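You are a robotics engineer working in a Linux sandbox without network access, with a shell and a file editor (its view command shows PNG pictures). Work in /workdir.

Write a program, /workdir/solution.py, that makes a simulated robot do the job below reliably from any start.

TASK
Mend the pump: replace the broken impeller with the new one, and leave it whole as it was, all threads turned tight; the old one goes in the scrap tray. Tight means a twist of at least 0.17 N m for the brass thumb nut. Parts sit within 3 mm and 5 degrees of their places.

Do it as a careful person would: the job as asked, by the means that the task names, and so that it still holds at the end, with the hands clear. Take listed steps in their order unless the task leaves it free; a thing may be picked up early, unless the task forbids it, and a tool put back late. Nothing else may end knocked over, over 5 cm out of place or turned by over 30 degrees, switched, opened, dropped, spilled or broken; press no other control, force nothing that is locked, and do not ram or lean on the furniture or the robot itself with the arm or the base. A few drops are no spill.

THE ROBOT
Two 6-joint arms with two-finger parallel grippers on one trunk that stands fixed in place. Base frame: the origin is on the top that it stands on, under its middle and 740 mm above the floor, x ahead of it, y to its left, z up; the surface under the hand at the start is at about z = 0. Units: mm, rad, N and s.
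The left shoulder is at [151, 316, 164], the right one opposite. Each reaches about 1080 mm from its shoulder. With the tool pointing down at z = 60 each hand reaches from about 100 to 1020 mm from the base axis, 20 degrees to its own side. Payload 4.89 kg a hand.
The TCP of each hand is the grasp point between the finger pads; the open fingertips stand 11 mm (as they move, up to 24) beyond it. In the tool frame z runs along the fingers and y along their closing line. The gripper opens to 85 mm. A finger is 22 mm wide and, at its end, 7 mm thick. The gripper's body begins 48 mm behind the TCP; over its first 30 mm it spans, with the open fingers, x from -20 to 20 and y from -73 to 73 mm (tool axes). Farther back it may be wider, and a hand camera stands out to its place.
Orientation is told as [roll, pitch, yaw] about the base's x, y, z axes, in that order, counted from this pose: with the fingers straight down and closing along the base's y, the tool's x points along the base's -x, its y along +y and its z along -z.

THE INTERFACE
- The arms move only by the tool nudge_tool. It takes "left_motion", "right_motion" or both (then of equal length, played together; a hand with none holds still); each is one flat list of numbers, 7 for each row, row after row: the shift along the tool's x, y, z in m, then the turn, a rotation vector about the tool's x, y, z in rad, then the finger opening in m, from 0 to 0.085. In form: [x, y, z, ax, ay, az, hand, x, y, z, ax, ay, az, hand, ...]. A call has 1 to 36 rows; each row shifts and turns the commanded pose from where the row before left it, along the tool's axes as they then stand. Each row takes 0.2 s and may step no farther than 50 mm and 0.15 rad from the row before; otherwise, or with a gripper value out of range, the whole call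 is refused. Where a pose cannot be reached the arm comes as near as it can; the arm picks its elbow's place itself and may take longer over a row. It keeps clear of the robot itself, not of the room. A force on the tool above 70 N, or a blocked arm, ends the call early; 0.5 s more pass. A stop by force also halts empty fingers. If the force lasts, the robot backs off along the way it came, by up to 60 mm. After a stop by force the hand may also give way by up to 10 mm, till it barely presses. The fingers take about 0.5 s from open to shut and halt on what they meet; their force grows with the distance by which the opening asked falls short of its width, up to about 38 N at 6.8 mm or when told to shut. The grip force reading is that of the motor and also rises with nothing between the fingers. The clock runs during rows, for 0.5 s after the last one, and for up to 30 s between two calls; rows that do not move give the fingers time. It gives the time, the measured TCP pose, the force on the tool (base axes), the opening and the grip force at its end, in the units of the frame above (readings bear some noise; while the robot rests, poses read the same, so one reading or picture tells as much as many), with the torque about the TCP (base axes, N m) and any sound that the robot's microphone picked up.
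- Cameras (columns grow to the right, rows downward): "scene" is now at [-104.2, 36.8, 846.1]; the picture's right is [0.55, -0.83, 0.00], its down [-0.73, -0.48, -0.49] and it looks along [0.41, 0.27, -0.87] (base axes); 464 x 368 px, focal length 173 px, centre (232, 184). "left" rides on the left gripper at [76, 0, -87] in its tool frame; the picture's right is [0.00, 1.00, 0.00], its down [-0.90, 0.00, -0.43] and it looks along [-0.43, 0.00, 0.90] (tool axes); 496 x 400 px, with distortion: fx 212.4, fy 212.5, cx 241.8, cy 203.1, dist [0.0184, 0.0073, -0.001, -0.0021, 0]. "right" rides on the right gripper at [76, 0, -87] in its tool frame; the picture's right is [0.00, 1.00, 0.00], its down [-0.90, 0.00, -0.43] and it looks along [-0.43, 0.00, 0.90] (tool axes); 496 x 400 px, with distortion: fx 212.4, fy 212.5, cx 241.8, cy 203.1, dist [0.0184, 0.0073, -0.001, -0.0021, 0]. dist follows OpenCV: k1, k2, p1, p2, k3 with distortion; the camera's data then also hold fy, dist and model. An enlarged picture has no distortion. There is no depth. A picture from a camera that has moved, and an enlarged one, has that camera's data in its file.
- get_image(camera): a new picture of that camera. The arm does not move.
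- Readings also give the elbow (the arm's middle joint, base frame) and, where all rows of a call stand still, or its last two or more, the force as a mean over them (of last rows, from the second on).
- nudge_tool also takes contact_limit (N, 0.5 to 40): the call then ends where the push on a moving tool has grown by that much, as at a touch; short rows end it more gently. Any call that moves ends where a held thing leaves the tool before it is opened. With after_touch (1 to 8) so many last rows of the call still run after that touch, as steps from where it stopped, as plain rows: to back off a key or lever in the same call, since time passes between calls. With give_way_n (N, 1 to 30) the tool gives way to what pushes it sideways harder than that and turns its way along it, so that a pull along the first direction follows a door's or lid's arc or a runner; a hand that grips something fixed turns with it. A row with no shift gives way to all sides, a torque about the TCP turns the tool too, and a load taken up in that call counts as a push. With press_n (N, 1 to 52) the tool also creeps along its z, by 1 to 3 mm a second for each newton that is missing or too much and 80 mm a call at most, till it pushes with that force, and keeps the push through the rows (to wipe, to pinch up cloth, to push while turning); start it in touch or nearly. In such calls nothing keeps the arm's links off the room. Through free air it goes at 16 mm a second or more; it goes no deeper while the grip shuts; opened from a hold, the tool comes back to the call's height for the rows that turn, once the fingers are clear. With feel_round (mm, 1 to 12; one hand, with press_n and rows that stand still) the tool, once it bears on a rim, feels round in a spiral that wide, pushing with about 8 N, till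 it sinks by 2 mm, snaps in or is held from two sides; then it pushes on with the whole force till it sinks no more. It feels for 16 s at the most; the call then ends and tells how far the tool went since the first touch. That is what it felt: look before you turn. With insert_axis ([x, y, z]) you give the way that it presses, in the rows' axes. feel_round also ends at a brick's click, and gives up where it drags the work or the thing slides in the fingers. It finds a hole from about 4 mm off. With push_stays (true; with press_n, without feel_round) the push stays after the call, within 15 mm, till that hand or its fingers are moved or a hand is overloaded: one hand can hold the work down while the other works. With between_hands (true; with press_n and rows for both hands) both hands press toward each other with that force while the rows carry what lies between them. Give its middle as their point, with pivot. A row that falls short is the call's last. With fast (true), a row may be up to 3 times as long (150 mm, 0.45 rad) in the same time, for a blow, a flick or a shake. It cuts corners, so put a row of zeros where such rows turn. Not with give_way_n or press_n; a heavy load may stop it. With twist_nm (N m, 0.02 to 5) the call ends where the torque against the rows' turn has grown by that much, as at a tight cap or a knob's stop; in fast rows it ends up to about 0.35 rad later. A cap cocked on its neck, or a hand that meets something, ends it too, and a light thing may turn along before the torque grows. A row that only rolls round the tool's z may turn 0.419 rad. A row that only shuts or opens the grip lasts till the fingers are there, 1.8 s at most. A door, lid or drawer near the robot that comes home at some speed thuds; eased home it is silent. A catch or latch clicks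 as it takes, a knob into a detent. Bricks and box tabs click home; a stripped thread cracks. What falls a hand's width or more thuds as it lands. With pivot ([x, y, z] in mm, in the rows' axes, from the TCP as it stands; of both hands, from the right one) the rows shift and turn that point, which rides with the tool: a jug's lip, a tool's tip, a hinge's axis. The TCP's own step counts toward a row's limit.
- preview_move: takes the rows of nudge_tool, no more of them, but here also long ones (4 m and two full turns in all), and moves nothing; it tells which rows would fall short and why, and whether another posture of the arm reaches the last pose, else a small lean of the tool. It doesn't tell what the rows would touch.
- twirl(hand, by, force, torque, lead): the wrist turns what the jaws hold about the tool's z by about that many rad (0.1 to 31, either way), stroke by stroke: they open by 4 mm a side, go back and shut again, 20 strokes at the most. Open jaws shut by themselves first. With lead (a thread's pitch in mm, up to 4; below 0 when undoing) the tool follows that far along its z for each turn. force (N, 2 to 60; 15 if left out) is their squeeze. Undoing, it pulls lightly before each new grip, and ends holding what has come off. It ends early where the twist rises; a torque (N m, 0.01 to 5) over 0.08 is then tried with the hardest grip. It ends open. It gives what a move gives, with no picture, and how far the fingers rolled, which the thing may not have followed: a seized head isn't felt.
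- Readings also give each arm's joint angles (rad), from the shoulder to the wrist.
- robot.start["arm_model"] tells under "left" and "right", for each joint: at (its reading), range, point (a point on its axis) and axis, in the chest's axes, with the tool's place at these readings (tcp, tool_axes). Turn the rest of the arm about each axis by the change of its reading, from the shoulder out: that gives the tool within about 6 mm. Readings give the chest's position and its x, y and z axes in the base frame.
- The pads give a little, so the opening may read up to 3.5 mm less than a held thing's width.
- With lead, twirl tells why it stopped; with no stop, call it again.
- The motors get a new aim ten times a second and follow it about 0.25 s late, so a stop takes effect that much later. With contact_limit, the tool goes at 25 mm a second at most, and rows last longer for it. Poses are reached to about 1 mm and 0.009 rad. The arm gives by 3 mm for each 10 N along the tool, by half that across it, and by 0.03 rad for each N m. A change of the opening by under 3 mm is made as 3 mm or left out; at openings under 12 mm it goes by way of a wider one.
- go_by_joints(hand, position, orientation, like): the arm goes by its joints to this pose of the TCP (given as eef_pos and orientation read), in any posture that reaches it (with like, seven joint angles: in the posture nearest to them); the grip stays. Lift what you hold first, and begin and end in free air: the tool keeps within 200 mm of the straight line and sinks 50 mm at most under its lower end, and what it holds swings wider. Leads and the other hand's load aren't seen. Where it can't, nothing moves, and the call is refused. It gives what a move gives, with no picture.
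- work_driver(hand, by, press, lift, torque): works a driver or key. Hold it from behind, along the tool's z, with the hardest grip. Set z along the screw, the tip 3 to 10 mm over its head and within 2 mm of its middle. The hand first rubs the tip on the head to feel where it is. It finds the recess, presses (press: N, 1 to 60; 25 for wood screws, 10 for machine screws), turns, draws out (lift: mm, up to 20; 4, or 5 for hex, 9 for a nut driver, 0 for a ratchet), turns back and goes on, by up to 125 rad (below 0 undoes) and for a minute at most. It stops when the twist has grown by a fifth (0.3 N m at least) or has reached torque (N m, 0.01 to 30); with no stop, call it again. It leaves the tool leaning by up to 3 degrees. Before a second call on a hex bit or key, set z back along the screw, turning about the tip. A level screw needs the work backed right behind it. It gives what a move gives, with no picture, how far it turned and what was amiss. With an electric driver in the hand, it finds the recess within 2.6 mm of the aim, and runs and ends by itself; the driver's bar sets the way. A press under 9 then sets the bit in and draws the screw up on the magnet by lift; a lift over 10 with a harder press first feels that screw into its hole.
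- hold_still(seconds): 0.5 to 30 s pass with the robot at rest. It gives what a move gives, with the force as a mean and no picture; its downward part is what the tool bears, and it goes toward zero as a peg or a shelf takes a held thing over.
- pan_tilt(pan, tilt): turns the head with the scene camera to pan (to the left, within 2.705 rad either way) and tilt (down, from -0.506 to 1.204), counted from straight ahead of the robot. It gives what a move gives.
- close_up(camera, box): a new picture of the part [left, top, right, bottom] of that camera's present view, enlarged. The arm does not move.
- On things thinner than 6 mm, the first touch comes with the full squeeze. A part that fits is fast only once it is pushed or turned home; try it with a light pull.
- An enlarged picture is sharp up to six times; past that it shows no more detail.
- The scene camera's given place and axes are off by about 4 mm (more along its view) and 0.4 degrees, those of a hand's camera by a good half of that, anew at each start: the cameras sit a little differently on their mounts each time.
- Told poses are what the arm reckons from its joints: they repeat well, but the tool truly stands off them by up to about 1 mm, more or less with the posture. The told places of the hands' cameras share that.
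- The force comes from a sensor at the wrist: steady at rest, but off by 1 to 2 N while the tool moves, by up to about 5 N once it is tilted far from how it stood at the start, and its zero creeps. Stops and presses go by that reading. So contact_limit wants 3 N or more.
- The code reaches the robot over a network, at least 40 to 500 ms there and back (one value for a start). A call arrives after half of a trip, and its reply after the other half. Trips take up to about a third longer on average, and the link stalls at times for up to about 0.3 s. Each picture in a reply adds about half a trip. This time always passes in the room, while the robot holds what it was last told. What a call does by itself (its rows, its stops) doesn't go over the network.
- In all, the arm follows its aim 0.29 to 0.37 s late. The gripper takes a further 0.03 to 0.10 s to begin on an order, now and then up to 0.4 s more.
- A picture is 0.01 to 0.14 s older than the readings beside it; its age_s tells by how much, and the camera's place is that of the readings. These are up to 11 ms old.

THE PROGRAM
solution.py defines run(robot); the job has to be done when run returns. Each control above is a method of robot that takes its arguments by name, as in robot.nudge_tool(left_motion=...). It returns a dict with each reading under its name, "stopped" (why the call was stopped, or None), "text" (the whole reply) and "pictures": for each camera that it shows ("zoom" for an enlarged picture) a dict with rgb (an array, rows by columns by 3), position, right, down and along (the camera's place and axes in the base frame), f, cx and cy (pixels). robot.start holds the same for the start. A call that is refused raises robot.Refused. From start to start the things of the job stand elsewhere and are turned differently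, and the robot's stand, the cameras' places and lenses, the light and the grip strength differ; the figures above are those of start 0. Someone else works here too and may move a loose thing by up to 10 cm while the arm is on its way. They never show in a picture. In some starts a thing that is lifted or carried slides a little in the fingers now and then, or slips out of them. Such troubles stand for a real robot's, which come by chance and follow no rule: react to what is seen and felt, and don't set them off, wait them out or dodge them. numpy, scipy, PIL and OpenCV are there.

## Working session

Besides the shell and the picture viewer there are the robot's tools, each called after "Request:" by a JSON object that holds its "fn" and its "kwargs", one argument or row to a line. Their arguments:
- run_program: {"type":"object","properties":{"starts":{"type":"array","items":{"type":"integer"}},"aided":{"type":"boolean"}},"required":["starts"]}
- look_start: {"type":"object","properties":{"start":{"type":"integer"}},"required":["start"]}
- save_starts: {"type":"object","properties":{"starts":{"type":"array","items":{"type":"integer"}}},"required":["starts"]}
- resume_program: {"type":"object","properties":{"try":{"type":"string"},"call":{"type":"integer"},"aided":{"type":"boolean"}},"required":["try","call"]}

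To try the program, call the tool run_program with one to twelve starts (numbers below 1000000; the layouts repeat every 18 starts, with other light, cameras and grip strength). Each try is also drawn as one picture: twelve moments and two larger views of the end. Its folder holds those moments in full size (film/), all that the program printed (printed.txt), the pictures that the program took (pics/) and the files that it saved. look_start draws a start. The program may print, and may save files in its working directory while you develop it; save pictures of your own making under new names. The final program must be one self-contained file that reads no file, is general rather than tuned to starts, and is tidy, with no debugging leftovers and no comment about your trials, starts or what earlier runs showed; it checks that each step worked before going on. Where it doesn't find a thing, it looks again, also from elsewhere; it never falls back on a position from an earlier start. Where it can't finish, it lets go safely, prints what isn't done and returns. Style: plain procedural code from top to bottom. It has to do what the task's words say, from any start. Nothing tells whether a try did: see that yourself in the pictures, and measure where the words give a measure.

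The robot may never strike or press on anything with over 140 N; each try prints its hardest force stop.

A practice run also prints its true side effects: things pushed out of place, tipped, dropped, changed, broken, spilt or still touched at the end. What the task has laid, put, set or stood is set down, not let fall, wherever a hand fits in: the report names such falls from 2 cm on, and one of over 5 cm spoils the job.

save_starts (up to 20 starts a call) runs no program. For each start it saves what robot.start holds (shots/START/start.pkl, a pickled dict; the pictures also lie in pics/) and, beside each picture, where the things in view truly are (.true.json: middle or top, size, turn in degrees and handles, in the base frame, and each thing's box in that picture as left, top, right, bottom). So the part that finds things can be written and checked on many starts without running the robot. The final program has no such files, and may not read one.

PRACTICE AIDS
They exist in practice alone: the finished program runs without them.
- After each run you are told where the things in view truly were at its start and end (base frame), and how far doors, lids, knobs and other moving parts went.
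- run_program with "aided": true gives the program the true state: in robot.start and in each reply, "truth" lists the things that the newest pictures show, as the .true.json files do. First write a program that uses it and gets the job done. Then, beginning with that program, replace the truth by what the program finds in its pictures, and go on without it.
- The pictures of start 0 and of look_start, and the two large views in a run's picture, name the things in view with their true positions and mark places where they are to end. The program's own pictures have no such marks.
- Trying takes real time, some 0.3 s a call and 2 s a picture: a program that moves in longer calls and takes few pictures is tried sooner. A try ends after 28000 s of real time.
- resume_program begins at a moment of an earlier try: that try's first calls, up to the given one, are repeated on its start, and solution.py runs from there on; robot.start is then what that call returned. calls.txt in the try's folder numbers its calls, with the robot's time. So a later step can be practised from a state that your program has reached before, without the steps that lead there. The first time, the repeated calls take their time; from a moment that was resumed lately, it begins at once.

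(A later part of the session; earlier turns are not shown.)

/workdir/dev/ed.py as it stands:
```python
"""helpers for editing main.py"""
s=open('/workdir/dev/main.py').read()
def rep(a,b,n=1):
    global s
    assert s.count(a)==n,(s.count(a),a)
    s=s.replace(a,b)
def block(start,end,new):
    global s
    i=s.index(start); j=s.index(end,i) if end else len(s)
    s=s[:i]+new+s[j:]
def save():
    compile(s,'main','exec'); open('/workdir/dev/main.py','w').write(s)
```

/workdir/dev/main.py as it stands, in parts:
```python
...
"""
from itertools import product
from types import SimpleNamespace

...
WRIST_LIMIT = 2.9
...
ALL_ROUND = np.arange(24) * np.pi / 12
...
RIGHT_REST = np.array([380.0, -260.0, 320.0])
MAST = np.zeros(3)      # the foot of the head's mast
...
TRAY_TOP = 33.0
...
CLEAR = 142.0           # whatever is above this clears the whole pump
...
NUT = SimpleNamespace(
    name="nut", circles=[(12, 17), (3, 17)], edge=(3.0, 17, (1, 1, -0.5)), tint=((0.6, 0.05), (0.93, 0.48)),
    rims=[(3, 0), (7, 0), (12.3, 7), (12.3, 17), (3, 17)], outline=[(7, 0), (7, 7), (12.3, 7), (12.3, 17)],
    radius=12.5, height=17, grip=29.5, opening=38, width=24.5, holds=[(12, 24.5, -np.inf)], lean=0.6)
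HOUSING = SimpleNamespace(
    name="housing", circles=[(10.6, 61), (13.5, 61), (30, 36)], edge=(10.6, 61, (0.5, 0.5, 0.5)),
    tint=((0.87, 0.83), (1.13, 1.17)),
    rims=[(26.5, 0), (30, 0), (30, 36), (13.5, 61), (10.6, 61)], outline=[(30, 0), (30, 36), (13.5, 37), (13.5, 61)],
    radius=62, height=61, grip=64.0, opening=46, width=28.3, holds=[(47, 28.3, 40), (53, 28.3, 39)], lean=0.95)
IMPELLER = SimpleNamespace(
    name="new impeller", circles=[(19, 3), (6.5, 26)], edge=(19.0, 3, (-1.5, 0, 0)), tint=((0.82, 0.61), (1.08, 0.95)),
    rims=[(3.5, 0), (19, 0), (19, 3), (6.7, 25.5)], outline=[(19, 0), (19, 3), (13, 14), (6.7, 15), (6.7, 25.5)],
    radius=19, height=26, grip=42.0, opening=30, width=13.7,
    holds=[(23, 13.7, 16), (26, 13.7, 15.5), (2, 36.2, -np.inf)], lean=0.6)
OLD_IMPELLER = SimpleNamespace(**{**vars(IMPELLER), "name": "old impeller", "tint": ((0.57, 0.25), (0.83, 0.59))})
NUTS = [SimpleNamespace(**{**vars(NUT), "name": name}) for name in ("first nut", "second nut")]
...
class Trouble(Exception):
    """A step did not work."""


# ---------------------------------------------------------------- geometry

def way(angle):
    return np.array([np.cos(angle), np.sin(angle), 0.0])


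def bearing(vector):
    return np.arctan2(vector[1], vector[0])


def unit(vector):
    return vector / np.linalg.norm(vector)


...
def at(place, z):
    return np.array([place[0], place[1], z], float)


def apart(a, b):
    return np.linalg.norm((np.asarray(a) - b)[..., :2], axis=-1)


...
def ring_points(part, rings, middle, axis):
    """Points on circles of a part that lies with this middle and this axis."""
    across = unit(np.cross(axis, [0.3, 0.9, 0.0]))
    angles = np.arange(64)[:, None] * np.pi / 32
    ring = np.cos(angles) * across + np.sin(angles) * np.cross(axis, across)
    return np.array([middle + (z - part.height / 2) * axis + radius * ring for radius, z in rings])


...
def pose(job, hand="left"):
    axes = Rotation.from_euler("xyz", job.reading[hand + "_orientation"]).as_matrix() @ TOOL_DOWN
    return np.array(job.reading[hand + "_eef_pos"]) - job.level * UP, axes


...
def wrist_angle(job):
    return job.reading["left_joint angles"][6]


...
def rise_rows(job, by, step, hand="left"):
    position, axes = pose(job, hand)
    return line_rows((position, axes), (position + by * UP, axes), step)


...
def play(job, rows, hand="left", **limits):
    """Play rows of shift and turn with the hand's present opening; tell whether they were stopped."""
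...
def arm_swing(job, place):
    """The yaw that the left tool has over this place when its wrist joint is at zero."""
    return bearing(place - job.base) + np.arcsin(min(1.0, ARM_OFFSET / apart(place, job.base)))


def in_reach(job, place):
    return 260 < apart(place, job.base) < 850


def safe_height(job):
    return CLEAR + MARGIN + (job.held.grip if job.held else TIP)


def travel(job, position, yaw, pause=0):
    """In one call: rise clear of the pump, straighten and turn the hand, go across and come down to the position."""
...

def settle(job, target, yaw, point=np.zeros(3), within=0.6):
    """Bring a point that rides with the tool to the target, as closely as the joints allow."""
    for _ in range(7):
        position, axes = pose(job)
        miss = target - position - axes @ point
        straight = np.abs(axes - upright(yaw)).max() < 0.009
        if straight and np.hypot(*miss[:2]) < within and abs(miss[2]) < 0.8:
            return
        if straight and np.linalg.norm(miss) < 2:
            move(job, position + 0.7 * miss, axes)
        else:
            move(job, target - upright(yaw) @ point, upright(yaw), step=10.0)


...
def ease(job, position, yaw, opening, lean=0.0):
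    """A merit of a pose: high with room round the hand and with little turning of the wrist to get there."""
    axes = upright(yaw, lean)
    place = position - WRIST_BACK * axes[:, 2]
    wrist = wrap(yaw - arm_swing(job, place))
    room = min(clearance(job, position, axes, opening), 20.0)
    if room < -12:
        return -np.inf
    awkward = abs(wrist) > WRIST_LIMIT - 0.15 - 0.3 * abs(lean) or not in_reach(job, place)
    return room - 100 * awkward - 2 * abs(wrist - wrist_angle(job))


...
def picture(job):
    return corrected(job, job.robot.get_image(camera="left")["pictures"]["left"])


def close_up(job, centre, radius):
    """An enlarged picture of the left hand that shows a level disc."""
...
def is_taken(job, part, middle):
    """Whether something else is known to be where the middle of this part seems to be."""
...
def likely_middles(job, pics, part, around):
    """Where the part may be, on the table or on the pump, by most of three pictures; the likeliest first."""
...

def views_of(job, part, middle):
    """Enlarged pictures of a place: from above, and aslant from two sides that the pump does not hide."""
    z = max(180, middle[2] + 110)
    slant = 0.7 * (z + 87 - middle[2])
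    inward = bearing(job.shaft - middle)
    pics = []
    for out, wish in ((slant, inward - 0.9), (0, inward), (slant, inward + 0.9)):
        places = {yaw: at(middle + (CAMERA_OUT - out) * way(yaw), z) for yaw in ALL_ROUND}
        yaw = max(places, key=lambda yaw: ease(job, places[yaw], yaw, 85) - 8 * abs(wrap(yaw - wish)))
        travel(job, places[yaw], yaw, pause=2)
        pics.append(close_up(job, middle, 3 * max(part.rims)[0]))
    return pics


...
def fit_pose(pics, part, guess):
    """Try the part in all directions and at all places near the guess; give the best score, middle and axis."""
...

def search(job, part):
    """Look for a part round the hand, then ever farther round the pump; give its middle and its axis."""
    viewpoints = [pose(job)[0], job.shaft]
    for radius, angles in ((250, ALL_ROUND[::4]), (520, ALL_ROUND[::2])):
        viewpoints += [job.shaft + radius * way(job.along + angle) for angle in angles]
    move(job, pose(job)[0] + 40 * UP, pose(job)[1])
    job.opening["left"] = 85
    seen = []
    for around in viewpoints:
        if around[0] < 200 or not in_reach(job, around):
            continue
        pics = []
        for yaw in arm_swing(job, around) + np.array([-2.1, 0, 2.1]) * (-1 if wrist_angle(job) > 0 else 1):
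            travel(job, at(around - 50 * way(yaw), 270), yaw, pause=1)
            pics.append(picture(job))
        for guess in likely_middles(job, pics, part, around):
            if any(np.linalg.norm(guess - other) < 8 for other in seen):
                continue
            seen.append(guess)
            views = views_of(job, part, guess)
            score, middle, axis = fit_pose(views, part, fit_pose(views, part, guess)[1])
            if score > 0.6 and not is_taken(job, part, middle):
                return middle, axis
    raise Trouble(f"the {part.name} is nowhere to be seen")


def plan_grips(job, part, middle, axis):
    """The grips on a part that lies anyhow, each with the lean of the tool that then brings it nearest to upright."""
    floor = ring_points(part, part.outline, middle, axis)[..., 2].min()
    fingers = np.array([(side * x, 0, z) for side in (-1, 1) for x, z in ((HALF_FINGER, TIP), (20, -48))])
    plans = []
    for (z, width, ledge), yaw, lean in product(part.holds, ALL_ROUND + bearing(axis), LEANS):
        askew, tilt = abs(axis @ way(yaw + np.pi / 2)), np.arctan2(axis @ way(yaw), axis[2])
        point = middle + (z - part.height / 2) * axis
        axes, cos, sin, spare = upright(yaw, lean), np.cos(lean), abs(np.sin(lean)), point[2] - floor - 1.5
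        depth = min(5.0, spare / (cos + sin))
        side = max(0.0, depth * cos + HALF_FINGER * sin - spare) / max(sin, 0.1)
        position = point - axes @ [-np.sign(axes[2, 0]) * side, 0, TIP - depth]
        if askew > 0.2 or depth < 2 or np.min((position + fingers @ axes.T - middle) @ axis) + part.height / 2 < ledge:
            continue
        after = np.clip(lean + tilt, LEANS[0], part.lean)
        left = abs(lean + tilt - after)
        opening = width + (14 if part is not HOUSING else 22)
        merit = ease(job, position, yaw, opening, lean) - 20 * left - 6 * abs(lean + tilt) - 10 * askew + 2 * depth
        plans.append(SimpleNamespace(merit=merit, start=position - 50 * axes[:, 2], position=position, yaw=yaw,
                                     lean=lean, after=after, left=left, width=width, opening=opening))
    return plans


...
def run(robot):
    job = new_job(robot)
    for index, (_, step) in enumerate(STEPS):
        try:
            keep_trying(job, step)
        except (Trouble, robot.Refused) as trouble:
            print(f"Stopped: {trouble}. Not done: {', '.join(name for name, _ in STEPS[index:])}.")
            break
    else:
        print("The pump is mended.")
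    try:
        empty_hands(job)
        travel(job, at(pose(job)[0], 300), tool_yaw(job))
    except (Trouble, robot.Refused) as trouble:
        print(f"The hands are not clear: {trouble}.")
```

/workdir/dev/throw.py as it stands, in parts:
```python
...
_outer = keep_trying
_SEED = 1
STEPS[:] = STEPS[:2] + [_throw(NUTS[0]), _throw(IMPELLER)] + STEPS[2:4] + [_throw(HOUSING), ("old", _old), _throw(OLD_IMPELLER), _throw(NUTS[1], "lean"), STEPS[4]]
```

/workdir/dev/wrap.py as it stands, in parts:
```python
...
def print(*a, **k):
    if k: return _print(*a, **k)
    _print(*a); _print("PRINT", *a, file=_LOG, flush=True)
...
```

View /workdir/runs/030_start2020/film.png

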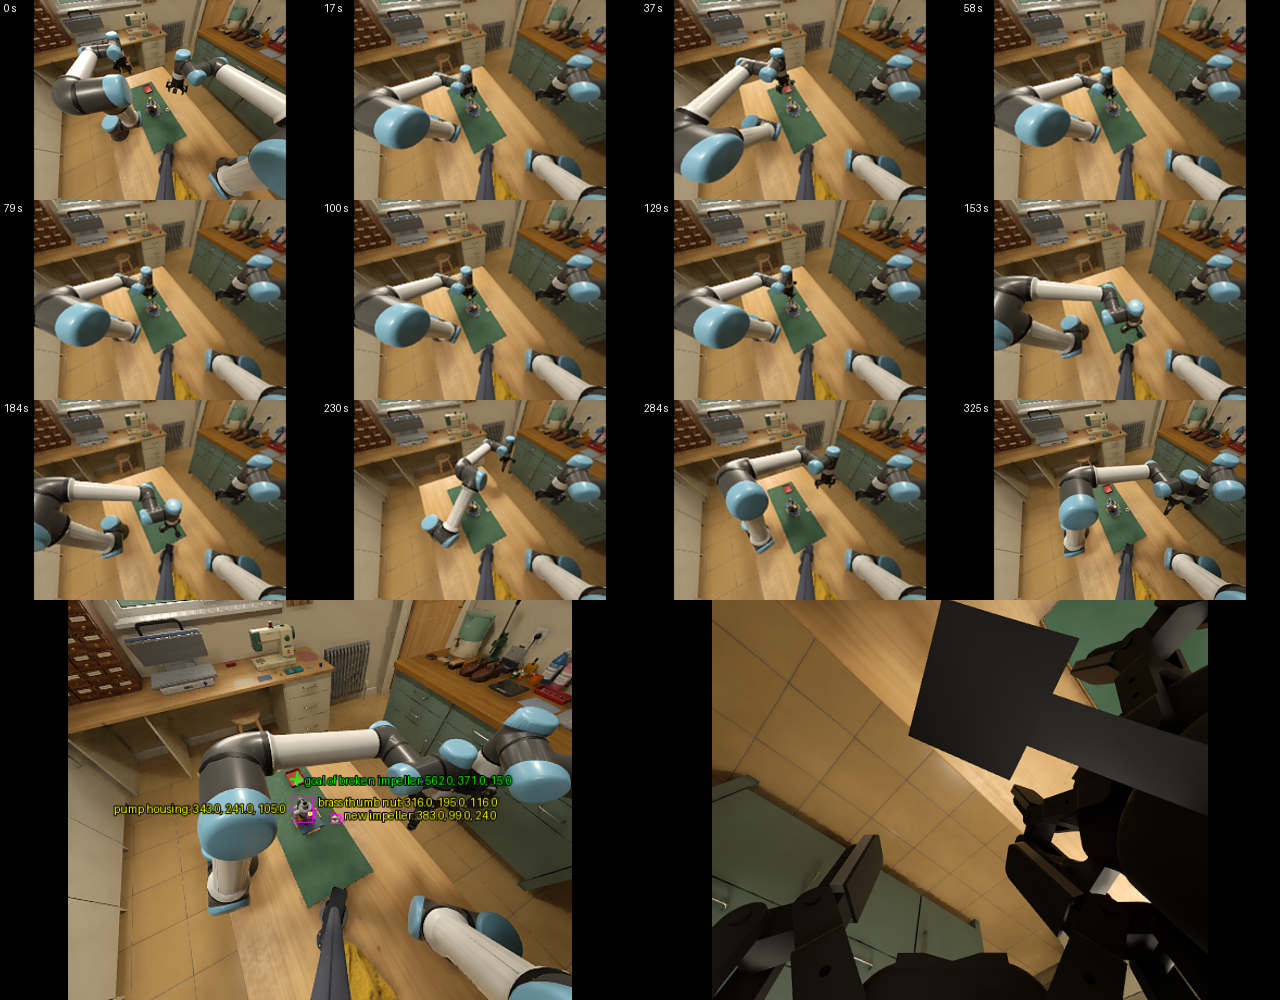

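```bash
cd /workdir; python3 - <<'P'
import sys; sys.path.insert(0,'/workdir/dev')
from ed import *
rep('''from itertools import product
''','''from contextlib import suppress
from itertools import product
''')
rep('''    """A step did not work."""
''','''    """A step did not work."""


class Lost(Exception):
    """A part is gone, so the job cannot be finished."""
''')
rep('''    return 260 < apart(place, job.base) < 850
''','''    """Whether the left wrist can stand over this place, ahead of the mast and clear of the resting right hand."""
    return 260 < apart(place, job.base) < 850 and place[0] > 80 and apart(place, RIGHT_REST) > 220
''')
rep('''def settle(job, target''','''def go_to_look(job, position, yaw):
    """Go as near to a viewpoint as the arm can."""
    with suppress(Trouble):
        travel(job, position, yaw, pause=2)


def settle(job, target''')
rep('''def views_of(job, part, middle):''','''def views_of(job, part, middle, turn):''')
rep('''    inward = bearing(job.shaft - middle)
''','''    inward = bearing(job.shaft - middle) + turn
''')
rep('''        travel(job, places[yaw], yaw, pause=2)
        pics.append(close_up(''','''        if in_reach(job, places[yaw]):
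            go_to_look(job, places[yaw], yaw)
        pics.append(close_up(''')
block('def search(job, part):','def plan_grips(','''def search(job, part):
    """Look for a part round the hand, then ever farther round the pump; give its middle and its axis."""
    viewpoints = [pose(job)[0], job.shaft]
    for radius, angles in ((250, ALL_ROUND[::4]), (520, ALL_ROUND[::2])):
        viewpoints += [job.shaft + radius * way(job.along + angle) for angle in angles]
    viewpoints = [around for around in viewpoints if around[0] > 200 and in_reach(job, around)]
    play(job, rise_rows(job, 40, 40.0))
    job.opening["left"] = 85
    seen = []
    for turn, around in product((0.0, 0.5, -0.5), viewpoints):
        pics = []
        for yaw in arm_swing(job, around) + turn + np.array([-2.1, 0, 2.1]) * (-1 if wrist_angle(job) > 0 else 1):
            go_to_look(job, at(around - 50 * way(yaw), 270), yaw)
            pics.append(picture(job))
        for guess in likely_middles(job, pics, part, around):
            if any(turn == then and np.linalg.norm(guess - other) < 8 for then, other in seen):
                continue
            seen.append((turn, guess))
            views = views_of(job, part, guess, turn)
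            score, middle, axis = fit_pose(views, part, fit_pose(views, part, guess)[1])
            if score > 0.6 and not is_taken(job, part, middle):
                return middle, axis
    raise Lost(f"the {part.name} is nowhere to be seen")


''')
rep('''        except (Trouble, robot.Refused) as trouble:
            print(f"Stopped''','''        except (Trouble, Lost, robot.Refused) as trouble:
            print(f"Stopped''')
save()
P
grep -n "def views_of" -A16 dev/main.py; grep -n "def likely_middles" -A16 dev/main.py | grep scores; python3 dev/build.py 99 030_start2020 1
```

```text
826:def views_of(job, part, middle, turn):
827-    """Enlarged pictures of a place: from above, and aslant from two sides that the pump does not hide."""
828-    z = max(180, middle[2] + 110)
829-    slant = 0.7 * (z + 87 - middle[2])
830-    inward = bearing(job.shaft - middle) + turn
831-    pics = []
832-    for out, wish in ((slant, inward - 0.9), (0, inward), (slant, inward + 0.9)):
833-        places = {yaw: at(middle + (CAMERA_OUT - out) * way(yaw), z) for yaw in ALL_ROUND}
834-        yaw = max(places, key=lambda yaw: ease(job, places[yaw], yaw, 85) - 8 * abs(wrap(yaw - wish)))
835-        if in_reach(job, places[yaw]):
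836-            go_to_look(job, places[yaw], yaw)
837-        pics.append(close_up(job, middle, 3 * max(part.rims)[0]))
838-    return pics
839-
840-
841-def sketch(view, part, middle, axis):
842-    """The edges and the patch of tint that the part would show in a view of 128 by 128 pixels."""
813-    scores = np.sort([[blob_scores(pic, level, part, size / 5) for level in places] for pic in pics], axis=0)
814-    scores = 0.3 * scores[0] + 0.7 * scores[1]
815-    scores[2:] *= apart(places[2:], job.shaft) < 70 + size
816-    scores *= (apart(places, job.base) > 200) & (apart(places, MAST) > 100) & (places[..., 0] > 40)
818-    while scores.max() > 0.3 and len(found) < 3:
819-        middle = places[np.unravel_index(scores.argmax(), scores.shape)]
820-        scores[np.linalg.norm(places - middle, axis=-1) < 3 * size] = 0
resume at call 23
```

```bash
cd /workdir; cat > dev/lost.py <<'P'
_kt = keep_trying
def keep_trying(job, step):
    if not hasattr(job, 'flag'): job.flag = 1; job.astray = NUTS[0]; job.opening["left"] = 0
    return _kt(job, step)
P
X=lost python3 dev/build.py 99 030_start2020 1
```

```text
resume at call 23
```

Request:
{"fn": "resume_program", "kwargs": {
  "try": "030_start2020",
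  "call": 52,
  "aided": true
}}

```text
start 2020: the program ran to its end; ended at 4307 s after 1574 calls; force stops 0; side effects: pump nut0 on the floor; picture: runs/031_start2020/film.png
truly, at the start (base frame, mm): pump housing middle [343.0, 241.0, 105.0], turned -135.0 degrees; new impeller middle [383.0, 99.0, 24.0], turned 24.0 degrees; brass thumb nut middle [388.0, 268.0, 116.0], turned -135.0 degrees; brass thumb nut middle [315.0, 195.0, 116.0], turned -135.0 degrees; pump scrap top [562.0, 371.0, 15.0], turned -135.0 degrees; drain pump motor middle [350.0, 230.0, 65.0], turned -135.0 degrees; scrap tray middle [562.0, 371.0, 22.0], turned -135.0 degrees; green work board middle [343.0, 237.0, 9.0], turned -135.0 degrees
truly, at the end (base frame, mm): pump housing middle [343.0, 241.0, 105.0], turned -135.0 degrees; new impeller middle [383.0, 99.0, 24.0], turned 24.0 degrees; pump scrap top [562.0, 371.0, 15.0], turned -135.0 degrees
Trying again: the fingers missed the first nut.
Trying again: the fingers missed the first nut.
Trying again: the left hand did not get to [1247.  709.  240.].
Trying again: the left hand did not get to [916. 947. 240.].
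Trying again: the left hand did not get to [ 538. -394.  240.].
Trying again: the fingers missed the first nut.
Trying again: the fingers missed the first nut.
Trying again: the left hand did not get to [910. 945. 240.].
Trying again: the fingers missed the first nut.
Trying again: the fingers missed the first nut.
Trying again: the hand finds no way to handle the first nut as it lies.
Stopped: the left hand did not get to [ 463. -399.  240.]. Not done: find the pump, take the first nut off, take the second nut off, take the housing off, put the old impeller in the tray, press the new impeller on, put the housing back, screw the first nut tight, screw the second nut tight.
The hands are not clear: the left hand did not get to [ 600. -247.  300.].
```

```bash
cd /workdir; python3 - <<'P'
import re
L=open('/workdir/runs/031_start2020/log.txt').read().split('\n')
last='';n=0
for l in L:
    if '= fit_pose' in l: last=l; n+=1
    if '= search' in l: print(n//2, re.sub(r'\s+',' ',last.split(']',1)[1].replace('np.float32','').replace('array',''))[:110])
    if l.startswith('PRINT'): print('    ',l[6:80])
print(sum('STOP' in l for l in L))
P
```

```text
21  ((0.72610253), ([1046.48, 558.84, 56.3 ]), ([0.5 , 0.54, 0.68]))
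     Trying again: the fingers missed the first nut.
32  ((0.6477445), ([676.23, -60.37, -0.95]), ([-0.68, 0.69, 0.24]))
     Trying again: the fingers missed the first nut.
82  ((0.9589749), ([1090.65, 580.14, 52.11]), ([0.59, 0.48, 0.65]))
     Trying again: the left hand did not get to [1247.  709.  240.].
94  ((0.60240227), ([994.48, 794.87, 46.01]), ([-0.45, 0.87, -0.2 ]))
     Trying again: the left hand did not get to [916. 947. 240.].
102  ((0.82051945), ([ 453.07, -246.48, 37.85]), ([ 0.53, -0.54, 0.65]))
     Trying again: the left hand did not get to [ 538. -394.  240.].
115  ((0.73783654), ([1015.17, 757.64, 48.75]), ([-0.64, -0.36, -0.67]))
     Trying again: the fingers missed the first nut.
127  ((0.7192647), ([1010.14, 761.83, 52.11]), ([0.67, 0.41, 0.62]))
     Trying again: the fingers missed the first nut.
140  ((0.60719746), ([987.66, 793.08, 54.62]), ([-0.45, 0.87, -0.2 ]))
     Trying again: the left hand did not get to [910. 945. 240.].
159  ((0.73224115), ([1045.7 , 563.92, 54.62]), ([0.5 , 0.54, 0.68]))
     Trying again: the fingers missed the first nut.
191  ((0.65913135), ([ 681.88, -114.88, 15.21]), ([-0.69, 0.72, 0.05]))
     Trying again: the fingers missed the first nut.
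192  ((0.77925473), ([ 390.32, -283.89, -10.18]), ([ 0.65, -0.68, -0.35]))
     Trying again: the hand finds no way to handle the first nut as it lies.
193  ((0.7695939), ([ 370.65, -302.52, -3.24]), ([ 0.65, -0.68, -0.35]))
     Stopped: the left hand did not get to [ 463. -399.  240.]. Not done: find 
     The hands are not clear: the left hand did not get to [ 600. -247.  300.].
0
```

View /workdir/runs/031_start2020/film.png

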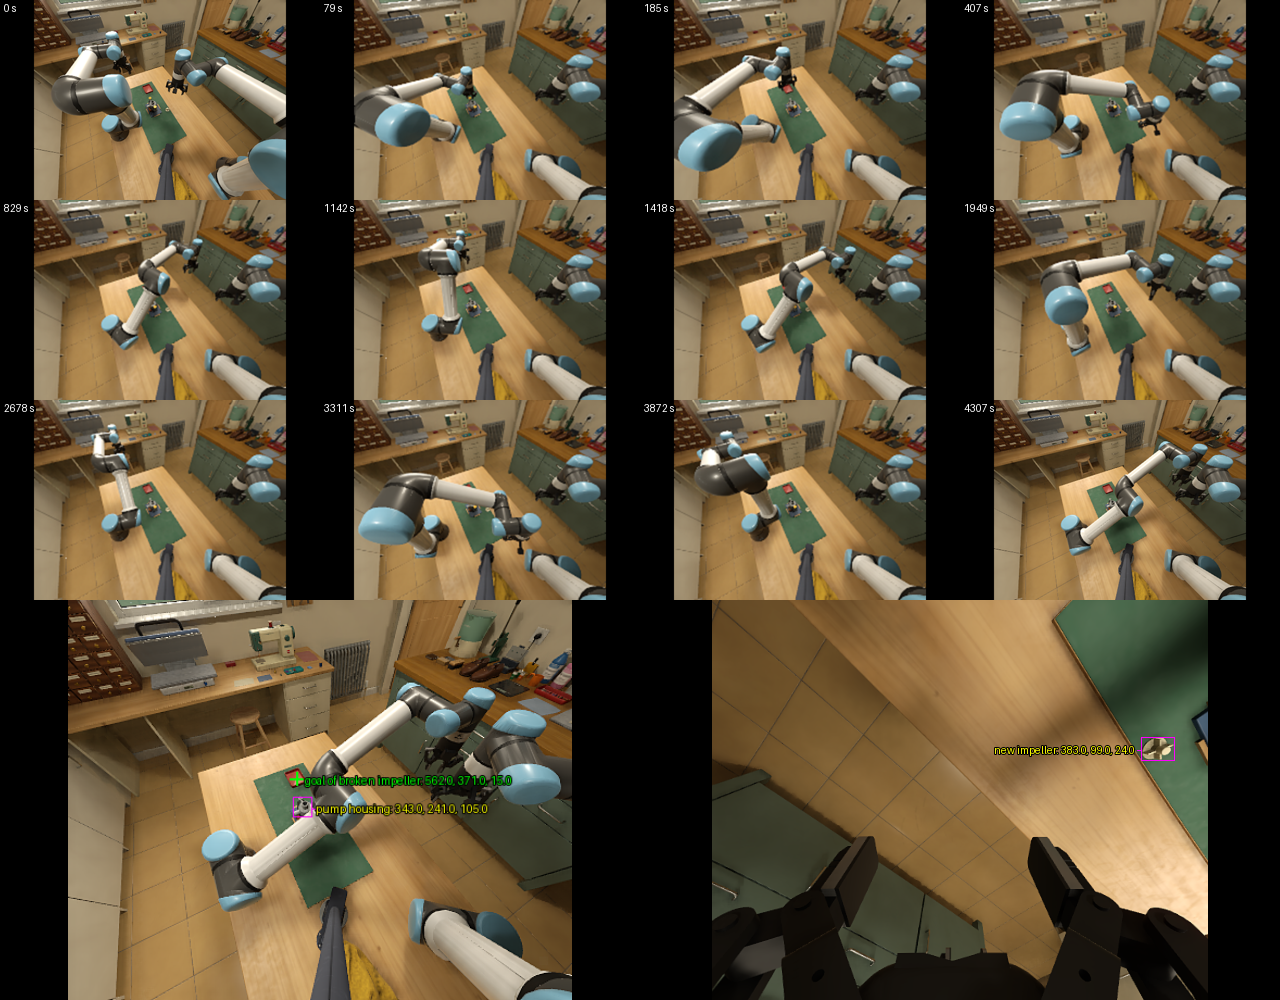

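```bash
cd /workdir; python3 - <<'P'
import sys; sys.path.insert(0,'/workdir/dev')
from ed import *
block('def in_reach(job, place):','def safe_height(','''def in_reach(job, place, spare=0):
    """Whether the left wrist can stand over a place, ahead of the mast and clear of the resting right hand."""
    out = apart(place, job.base)
    return (out > 200 + spare) & (out < 800 - spare) & (place[..., 0] > 60 + spare) & (apart(place, RIGHT_REST) > 190)


''')
rep('''    if room < -12:
        return -np.inf
    awkward = abs(wrist) > WRIST_LIMIT - 0.15 - 0.3 * abs(lean) or not in_reach(job, place)
''','''    if room < -12 or not in_reach(job, place):
        return -np.inf
    awkward = abs(wrist) > WRIST_LIMIT - 0.15 - 0.3 * abs(lean) or apart(place, job.base) < 260
''')
rep('''    scores *= (apart(places, job.base) > 200) & (apart(places, MAST) > 100) & (places[..., 0] > 40)
''','''    scores *= in_reach(job, places) & (apart(places, MAST) > 100)
''')
rep('''def go_to_look(job, position, yaw):
    """Go as near to a viewpoint as the arm can."""
    with suppress(Trouble):
        travel(job, position, yaw, pause=2)
''','''def go_to_look(job, position, yaw):
    """Go as near to a viewpoint as the arm can; tell whether it got there."""
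    try:
        travel(job, position, yaw, pause=2)
    except Trouble:
        return False
    return True
''')
rep('''from contextlib import suppress
''','')
rep('''    """Enlarged pictures of a place: from above, and aslant from two sides that the pump does not hide."""''',
    '''    """Enlarged pictures of a place from above and aslant from two sides that the pump does not hide; or None."""''')
rep('''        if in_reach(job, places[yaw]):
            go_to_look(job, places[yaw], yaw)
''','''        if not (in_reach(job, places[yaw]) and go_to_look(job, places[yaw], yaw)):
            return None
''')
block('def search(job, part):','def plan_grips(','''def lowest_point(part, middle, axis):
    return ring_points(part, part.outline, middle, axis)[..., 2].min()


def inspect(job, part, guess, turn):
    """The middle and the axis of the part if it lies near the guess, or None."""
    views = views_of(job, part, guess, turn)
    if views is None:
        return None
    score, middle, axis = fit_pose(views, part, fit_pose(views, part, guess)[1])
    highest = CLEAR if apart(middle, job.shaft) < 100 + part.radius else TRAY_TOP
    if score > 0.6 and -10 < lowest_point(part, middle, axis) < highest and not is_taken(job, part, middle):
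        return middle, axis
    return None


def search(job, part):
    """Look for a part round the hand, the pump and farther out, then from new sides; give its middle and axis."""
    viewpoints = [pose(job)[0], job.shaft] + [job.shaft + 270 * way(job.along + angle) for angle in ALL_ROUND[::3]]
    viewpoints = [around for around in viewpoints if in_reach(job, around, 60) and around[0] > 200]
    play(job, rise_rows(job, 40, 40.0))
    job.opening["left"] = 85
    for turn in (0.0, 0.5, -0.5):
        seen = []
        for around in viewpoints:
            pics = []
            for yaw in arm_swing(job, around) + turn + np.array([-2.1, 0, 2.1]) * (-1 if wrist_angle(job) > 0 else 1):
                go_to_look(job, at(around - 50 * way(yaw), 270), yaw)
                pics.append(picture(job))
            for guess in likely_middles(job, pics, part, around):
                if all(np.linalg.norm(guess - other) > 8 for other in seen):
                    seen.append(guess)
                    found = inspect(job, part, guess, turn)
                    if found:
                        return found
    raise Lost(f"the {part.name} is nowhere to be seen")


''')
rep('''    floor = ring_points(part, part.outline, middle, axis)[..., 2].min()
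''','''    floor = lowest_point(part, middle, axis)
''')
rep('''    return (out > 200 + spare) & (out < 800 - spare) & (place[..., 0] > 60 + spare) & (apart(place, RIGHT_REST) > 190)''',
    '''    return (out > 200 + spare) & (out < 830 - spare) & (place[..., 0] > 60) & (apart(place, RIGHT_REST) > 190)''')
rep('''    scores *= in_reach(job, places) & (apart(places, MAST) > 100)''','''    scores *= in_reach(job, places) & (apart(places, job.base) < 760) & (apart(places, MAST) > 100)''')
rep('''def inspect(job''','''def examine(job''')
rep('''found = inspect(job''','''found = examine(job''')
save()
P
awk 'length>120' dev/main.py; python3 - <<'P'
import sys,pickle,glob,re,numpy as np
sys.path.insert(0,'/workdir/dev')
from main import *
# lowest points of all earlier true finds
P={'first nut':NUT,'second nut':NUT,'housing':HOUSING,'new impeller':IMPELLER,'old impeller':OLD_IMPELLER}
out=[]
for f in glob.glob('/workdir/runs/02[3458]_*/log.txt'):
    for l in open(f):
        m=re.match(r"\s+= search \['(.*?)'\] (.*)",l)
        if m:
            v=np.array(re.findall(r'-?\d+\.\d*',m[2]),float)
            out.append((round(lowest_point(P[m[1]],v[:3],unit(v[3:]))),m[1],int(v[0]),int(v[1])))
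out.sort(); print(len(out),out[:6],out[-8:])
P
X=lost python3 dev/build.py 99 030_start2020 1
```

```text
72 [(-4, 'old impeller', 86, -20), (-2, 'housing', 587, 90), (-2, 'old impeller', 568, -10), (1, 'first nut', 292, 571), (1, 'housing', 329, 502), (5, 'new impeller', 359, 391)] [(14, 'new impeller', 197, 178), (14, 'old impeller', 66, 30), (14, 'old impeller', 67, 19), (14, 'old impeller', 67, 19), (14, 'old impeller', 67, 19), (16, 'housing', 431, 176), (16, 'old impeller', 67, 19), (74, 'old impeller', 346, 277)]
resume at call 23
```

Request:
{"fn": "resume_program", "kwargs": {
  "try": "030_start2020",
  "call": 52,
  "aided": true
}}

```text
start 2020: the program ran to its end; ended at 1141 s after 387 calls; force stops 0; side effects: pump nut0 on the floor; picture: runs/032_start2020/film.png
truly, at the start (base frame, mm): pump housing middle [343.0, 241.0, 105.0], turned -135.0 degrees; new impeller middle [383.0, 99.0, 24.0], turned 24.0 degrees; brass thumb nut middle [388.0, 268.0, 116.0], turned -135.0 degrees; brass thumb nut middle [315.0, 195.0, 116.0], turned -135.0 degrees; pump scrap top [562.0, 371.0, 15.0], turned -135.0 degrees; drain pump motor middle [350.0, 230.0, 65.0], turned -135.0 degrees; scrap tray middle [562.0, 371.0, 22.0], turned -135.0 degrees; green work board middle [343.0, 237.0, 9.0], turned -135.0 degrees
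truly, at the end (base frame, mm): pump housing middle [343.0, 241.0, 105.0], turned -135.0 degrees; new impeller middle [383.0, 99.0, 24.0], turned 24.0 degrees; brass thumb nut middle [316.0, 195.0, 116.0], turned -135.0 degrees; pump scrap top [562.0, 371.0, 15.0], turned -135.0 degrees; drain pump motor middle [350.0, 230.0, 65.0], turned -135.0 degrees; green work board middle [343.0, 237.0, 9.0], turned -135.0 degrees
Stopped: the first nut is nowhere to be seen. Not done: find the pump, take the first nut off, take the second nut off, take the housing off, put the old impeller in the tray, press the new impeller on, put the housing back, screw the first nut tight, screw the second nut tight.
```

```bash
cd /workdir; cp dev/main.py dev/main_v6.py; sed -i 's/^_SEED = 1/_SEED = 2/' dev/throw.py; X=throw python3 dev/build.py; python3 -c "import ast;ast.parse(open('solution.py').read())"; rm -f log.txt
```

```text
(no output)
```

Request:
{"fn": "run_program", "kwargs": {
  "starts": [9,10,6,15,17,13],
  "aided": true
}}

```text
start 9: the program ran to its end; ended at 1049 s after 417 calls; force stops 0; side effects: none; picture: runs/033_start9/film.png
truly, at the start (base frame, mm): pump housing middle [343.0, 311.0, 105.0], turned -135.0 degrees; new impeller middle [281.0, 95.0, 24.0], turned -116.0 degrees; brass thumb nut middle [388.0, 339.0, 116.0], turned -135.0 degrees; brass thumb nut middle [315.0, 266.0, 116.0], turned -135.0 degrees; pump scrap top [562.0, 442.0, 15.0], turned -135.0 degrees; scrap tray middle [562.0, 442.0, 22.0], turned -135.0 degrees; drain pump motor middle [350.0, 301.0, 65.0], turned -135.0 degrees; green work board middle [343.0, 308.0, 9.0], turned -135.0 degrees
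truly, at the end (base frame, mm): pump housing middle [413.0, 456.0, 42.0], turned -24.0 degrees; new impeller middle [195.0, 143.0, 24.0], turned -142.0 degrees; brass thumb nut middle [321.0, 157.0, 20.0], turned -41.0 degrees; broken impeller middle [563.0, 441.0, 28.0], turned 106.0 degrees; pump scrap top [562.0, 442.0, 15.0], turned -135.0 degrees; scrap tray middle [562.0, 442.0, 22.0], turned -135.0 degrees; drain pump motor middle [350.0, 301.0, 65.0], turned -135.0 degrees; green work board middle [343.0, 308.0, 9.0], turned -135.0 degrees
Trying again: (thrown).
Trying again: (thrown).
Trying again: (thrown).
Trying again: (thrown).
Trying again: (thrown).
The pump is mended.

start 10: the program ran to its end; ended at 838 s after 364 calls; force stops 0; side effects: none; picture: runs/033_start10/film.png
truly, at the start (base frame, mm): pump housing middle [343.0, 241.0, 105.0], turned -135.0 degrees; new impeller middle [292.0, 62.0, 24.0], turned 79.0 degrees; brass thumb nut middle [388.0, 268.0, 116.0], turned -135.0 degrees; brass thumb nut middle [315.0, 195.0, 116.0], turned -135.0 degrees; pump scrap top [562.0, 371.0, 15.0], turned -135.0 degrees; scrap tray middle [562.0, 371.0, 22.0], turned -135.0 degrees; drain pump motor middle [350.0, 230.0, 65.0], turned -135.0 degrees; green work board middle [343.0, 237.0, 9.0], turned -135.0 degrees
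truly, at the end (base frame, mm): pump housing middle [404.0, 369.0, 47.0], turned 130.0 degrees; new impeller middle [171.0, 138.0, 24.0], turned -52.0 degrees; brass thumb nut middle [247.0, 129.0, 20.0], turned 161.0 degrees; brass thumb nut middle [213.0, 68.0, 20.0], turned -12.0 degrees; broken impeller middle [350.0, 230.0, 87.0], turned -135.0 degrees; pump scrap top [562.0, 371.0, 15.0], turned -135.0 degrees; drain pump motor middle [350.0, 230.0, 65.0], turned -135.0 degrees; scrap tray middle [562.0, 371.0, 22.0], turned -135.0 degrees; green work board middle [343.0, 237.0, 9.0], turned -135.0 degrees
Trying again: (thrown).
Trying again: (thrown).
Trying again: (thrown).
Trying again: the hand finds no way to handle the housing as it lies.
Trying again: the hand finds no way to handle the housing as it lies.
Trying again: the hand finds no way to handle the housing as it lies.
Trying again: the hand finds no way to handle the housing as it lies.
Trying again: the hand finds no way to handle the housing as it lies.
Trying again: the hand finds no way to handle the housing as it lies.
Trying again: the hand finds no way to handle the housing as it lies.
Trying again: the hand finds no way to handle the housing as it lies.
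Trying again: the hand finds no way to handle the housing as it lies.
Trying again: the hand finds no way to handle the housing as it lies.
Stopped: the hand finds no way to handle the housing as it lies. Not done: throw housing, old, throw old impeller, throw second nut, put the old impeller in the tray.

start 6: the program ran to its end; ended at 1436 s after 605 calls; force stops 0; side effects: none; picture: runs/033_start6/film.png
truly, at the start (base frame, mm): pump housing middle [343.0, 241.0, 105.0], turned -135.0 degrees; new impeller middle [412.0, 127.0, 24.0], turned 29.0 degrees; brass thumb nut middle [388.0, 268.0, 116.0], turned -135.0 degrees; brass thumb nut middle [315.0, 195.0, 116.0], turned -135.0 degrees; pump scrap top [562.0, 371.0, 15.0], turned -135.0 degrees; drain pump motor middle [350.0, 230.0, 65.0], turned -135.0 degrees; green work board middle [343.0, 237.0, 9.0], turned -135.0 degrees; scrap tray middle [562.0, 371.0, 22.0], turned -135.0 degrees
truly, at the end (base frame, mm): pump housing middle [418.0, 404.0, 42.0], turned -169.0 degrees; new impeller middle [308.0, 80.0, 24.0], turned 25.0 degrees; brass thumb nut middle [249.0, 126.0, 20.0], turned -175.0 degrees; brass thumb nut middle [190.0, 149.0, 20.0], turned -163.0 degrees; broken impeller middle [562.0, 371.0, 28.0], turned -27.0 degrees; pump scrap top [562.0, 371.0, 15.0], turned -135.0 degrees; scrap tray middle [562.0, 371.0, 22.0], turned -135.0 degrees; drain pump motor middle [350.0, 230.0, 65.0], turned -135.0 degrees; green work board middle [343.0, 237.0, 9.0], turned -135.0 degrees
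Trying again: (thrown).
Trying again: the fingers missed the first nut.
Trying again: (thrown).
Trying again: (thrown).
Trying again: (thrown).
Trying again: something is in the way of the grip on the old impeller.
Trying again: (thrown).
Trying again: the hand finds no way to handle the second nut as it lies.
The pump is mended.

start 15: the program ran to its end; ended at 321 s after 144 calls; force stops 0; side effects: pump impeller is still touched; picture: runs/033_start15/film.png
truly, at the start (base frame, mm): pump housing middle [343.0, 311.0, 105.0], turned -135.0 degrees; new impeller middle [257.0, 227.0, 24.0], turned 50.0 degrees; brass thumb nut middle [315.0, 266.0, 116.0], turned -135.0 degrees; pump scrap top [562.0, 442.0, 15.0], turned -135.0 degrees
truly, at the end (base frame, mm): pump housing middle [343.0, 311.0, 105.0], turned -135.0 degrees; new impeller middle [252.0, 471.0, 178.0], turned 134.0 degrees; brass thumb nut middle [300.0, 163.0, 20.0], turned -166.0 degrees; brass thumb nut middle [315.0, 266.0, 116.0], turned -135.0 degrees; pump scrap top [562.0, 442.0, 15.0], turned -135.0 degrees; drain pump motor middle [350.0, 301.0, 65.0], turned -135.0 degrees; green work board middle [343.0, 308.0, 9.0], turned -135.0 degrees; scrap tray middle [562.0, 442.0, 22.0], turned -135.0 degrees
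Trying again: (thrown).
Trying again: (thrown).
Trying again: the left hand did not get to [307. 173. 240.].
Trying again: the left hand did not get to [221. 151.  98.].
Trying again: the left hand did not get to [221. 151.  98.].
Trying again: the left hand did not get to [221. 151.  98.].
Trying again: the left hand did not get to [221. 151.  98.].
Trying again: the left hand did not get to [221. 151.  98.].
Trying again: the left hand did not get to [221. 151.  98.].
Trying again: the left hand did not get to [221. 151.  98.].
Trying again: the left hand did not get to [221. 151.  98.].
Trying again: the left hand did not get to [221. 151.  98.].
Stopped: the left hand did not get to [221. 151.  98.]. Not done: throw new impeller, take the second nut off, take the housing off, throw housing, old, throw old impeller, throw second nut, put the old impeller in the tray.
The hands are not clear: the left hand did not get to [221. 151.  98.].

start 17: the program ran to its end; ended at 1259 s after 573 calls; force stops 0; side effects: none; picture: runs/033_start17/film.png
truly, at the start (base frame, mm): pump housing middle [307.0, 276.0, 105.0], turned -135.0 degrees; new impeller middle [234.0, 159.0, 24.0], turned 138.0 degrees; brass thumb nut middle [353.0, 303.0, 116.0], turned -135.0 degrees; brass thumb nut middle [280.0, 231.0, 116.0], turned -135.0 degrees; pump scrap top [527.0, 407.0, 15.0], turned -135.0 degrees; scrap tray middle [527.0, 407.0, 22.0], turned -135.0 degrees; drain pump motor middle [315.0, 265.0, 65.0], turned -135.0 degrees
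truly, at the end (base frame, mm): new impeller middle [156.0, 130.0, 24.0], turned 58.0 degrees; brass thumb nut middle [243.0, 85.0, 20.0], turned 116.0 degrees; brass thumb nut middle [297.0, 123.0, 20.0], turned -5.0 degrees; broken impeller middle [174.0, 48.0, 24.0], turned -21.0 degrees
Trying again: (thrown).
Trying again: the left hand did not get to [209.  28.  49.].
Trying again: (thrown).
Trying again: (thrown).
Trying again: (thrown).
Trying again: the left hand did not get to [318. 146. 230.].
Stopped: the second nut is nowhere to be seen. Not done: throw second nut, put the old impeller in the tray.
The hands are not clear: the left hand did not get to [ 175. -214.  300.].

start 13: the program ran to its end; ended at 590 s after 243 calls; force stops 0; side effects: pump impeller is still touched; picture: runs/033_start13/film.png
truly, at the start (base frame, mm): pump housing middle [343.0, 241.0, 105.0], turned -135.0 degrees; new impeller middle [335.0, 35.0, 24.0], turned -91.0 degrees; brass thumb nut middle [388.0, 268.0, 116.0], turned -135.0 degrees; brass thumb nut middle [315.0, 195.0, 116.0], turned -135.0 degrees; pump scrap top [562.0, 371.0, 15.0], turned -135.0 degrees; drain pump motor middle [350.0, 230.0, 65.0], turned -135.0 degrees; green work board middle [343.0, 237.0, 9.0], turned -135.0 degrees; scrap tray middle [562.0, 371.0, 22.0], turned -135.0 degrees
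truly, at the end (base frame, mm): pump housing middle [343.0, 241.0, 105.0], turned -135.0 degrees; new impeller middle [248.0, 270.0, 80.0], turned -2.0 degrees; brass thumb nut middle [245.0, 127.0, 20.0], turned 74.0 degrees; brass thumb nut middle [315.0, 195.0, 116.0], turned -135.0 degrees; pump scrap top [562.0, 371.0, 15.0], turned -135.0 degrees; drain pump motor middle [350.0, 230.0, 65.0], turned -135.0 degrees; green work board middle [343.0, 237.0, 9.0], turned -135.0 degrees; scrap tray middle [562.0, 371.0, 22.0], turned -135.0 degrees
Trying again: the first nut left the fingers.
Trying again: the first nut left the fingers.
Trying again: (thrown).
Trying again: (thrown).
Trying again: the left hand did not get to [278. 247. 240.].
Trying again: the left hand did not get to [171. 140.  98.].
Trying again: the left hand did not get to [171. 140.  98.].
Trying again: the left hand did not get to [171. 140.  98.].
Trying again: the left hand did not get to [171. 140.  98.].
Trying again: the left hand did not get to [171. 140.  98.].
Trying again: the left hand did not get to [171. 140.  98.].
Trying again: the left hand did not get to [171. 140.  98.].
Trying again: the left hand did not get to [171. 140.  98.].
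Trying again: the left hand did not get to [171. 140.  98.].
Stopped: the left hand did not get to [171. 140.  98.]. Not done: throw new impeller, take the second nut off, take the housing off, throw housing, old, throw old impeller, throw second nut, put the old impeller in the tray.
The hands are not clear: the left hand did not get to [171. 140.  98.].
```

```bash
cd /workdir; cat > dev/around.py <<'P'
import sys,re
L=[l for l in open(f'/workdir/runs/{sys.argv[1]}/log.txt').read().split('\n') if 'fit_edge' not in l and 'TRUE' not in l and 'clear_yaw' not in l and 'fit_pose' not in l]
ks=[k for k,l in enumerate(L) if l.startswith('PRINT') and sys.argv[2] in l]
k=ks[int(sys.argv[5]) if len(sys.argv)>5 else 0]
for m in L[k-int(sys.argv[3]):k+int(sys.argv[4])]:
    if m.startswith('#'):
        p=re.search(r'p=\[.*?\] o=\[.*?\]',m); o=re.search(r'op=\S+ j6=\S+',m)
        if p: print(m.split()[0],m.split()[2][-30:],p[0],o[0],m[o.end():][:260].strip())
    else: print('  ',re.sub(r'(\.\d\d)\d+',r'\1',re.sub(r'np.float64|array|namespace|start=.*?\]\), ','',m.strip()))[:170])
P
python3 dev/around.py 033_start15 "did not get" 9 4; echo; python3 dev/around.py 033_start13 "did not get" 9 4
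```

```text
#128 stand_up>take_best>move>arrive p=[254.4, 568.5, 240.9] o=[-0.002, -0.349, -1.04] op=27.5 j6=-2.557 
#129 recover>stand_up>take_best p=[254.0, 568.9, 90.8] o=[-0.002, -0.351, -1.049] op=27.5 j6=-2.566 
   = take_best [] (merit=(27.55), position=([262.42, 553.67,  43.41]), yaw=(5.23), lean=(0.34), after=(0.34), left=(0.0), width=13.7, opening=27.7)
#130 recover>stand_up p=[262.9, 554.1, 44.5] o=[-0.002, -0.351, -1.049] op=27.5 j6=-2.522 
#131 over>stand_up>grip>set_fingers p=[262.8, 554.1, 44.6] o=[0.007, -0.349, -1.052] op=13.6 j6=-2.531 
#132 recover>stand_up>lift p=[262.5, 553.8, 94.6] o=[0.007, -0.349, -1.052] op=13.6 j6=-2.531 
   = free_spot ['new impeller'] [221.04 150.63  11.  ]
#133 and_up>take_best>travel>arrive p=[250.1, 470.2, 210.3] o=[-0.005, 0.0, -1.676] op=13.6 j6=-2.674 
   PRINT Trying again: the left hand did not get to [307. 173. 240.].
   = free_spot ['new impeller'] [221.04 150.63  11.  ]
#134 y_aside>put_down>travel>arrive p=[251.8, 469.3, 209.8] o=[0.0, 0.005, -1.682] op=13.6 j6=-2.674 
   PRINT Trying again: the left hand did not get to [221. 151.  98.].

#227 stand_up>take_best>move>arrive p=[275.8, 319.1, 240.7] o=[0.005, 1.219, 1.1] op=50.5 j6=0.138 
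#228 recover>stand_up>take_best p=[274.0, 319.2, 54.2] o=[0.005, 1.219, 1.1] op=50.5 j6=0.136 
   = take_best [] (merit=(-12.01), position=([252.55, 277.87,  37.37]), yaw=(1.08), lean=(-1.22), after=(0.6), left=(0.37), width=36.2, opening=50.2)
#229 recover>stand_up p=[252.5, 278.1, 38.5] o=[-0.009, 1.222, 1.081] op=50.5 j6=0.154 
#230 over>stand_up>grip>set_fingers p=[252.5, 278.1, 38.6] o=[-0.01, 1.222, 1.081] op=38.0 j6=0.154 
#231 recover>stand_up>lift p=[252.0, 277.8, 88.4] o=[-0.009, 1.222, 1.081] op=38.0 j6=0.154 
   = free_spot ['new impeller'] [170.56 140.36  11.  ]
#232 and_up>take_best>travel>arrive p=[252.0, 277.8, 95.3] o=[-0.01, 1.222, 1.081] op=38.0 j6=0.154 
   PRINT Trying again: the left hand did not get to [278. 247. 240.].
   = free_spot ['new impeller'] [170.56 140.36  11.  ]
#233 y_aside>put_down>travel>arrive p=[252.0, 277.8, 95.2] o=[-0.01, 1.222, 1.081] op=38.0 j6=0.154 
   PRINT Trying again: the left hand did not get to [171. 140.  98.].
```

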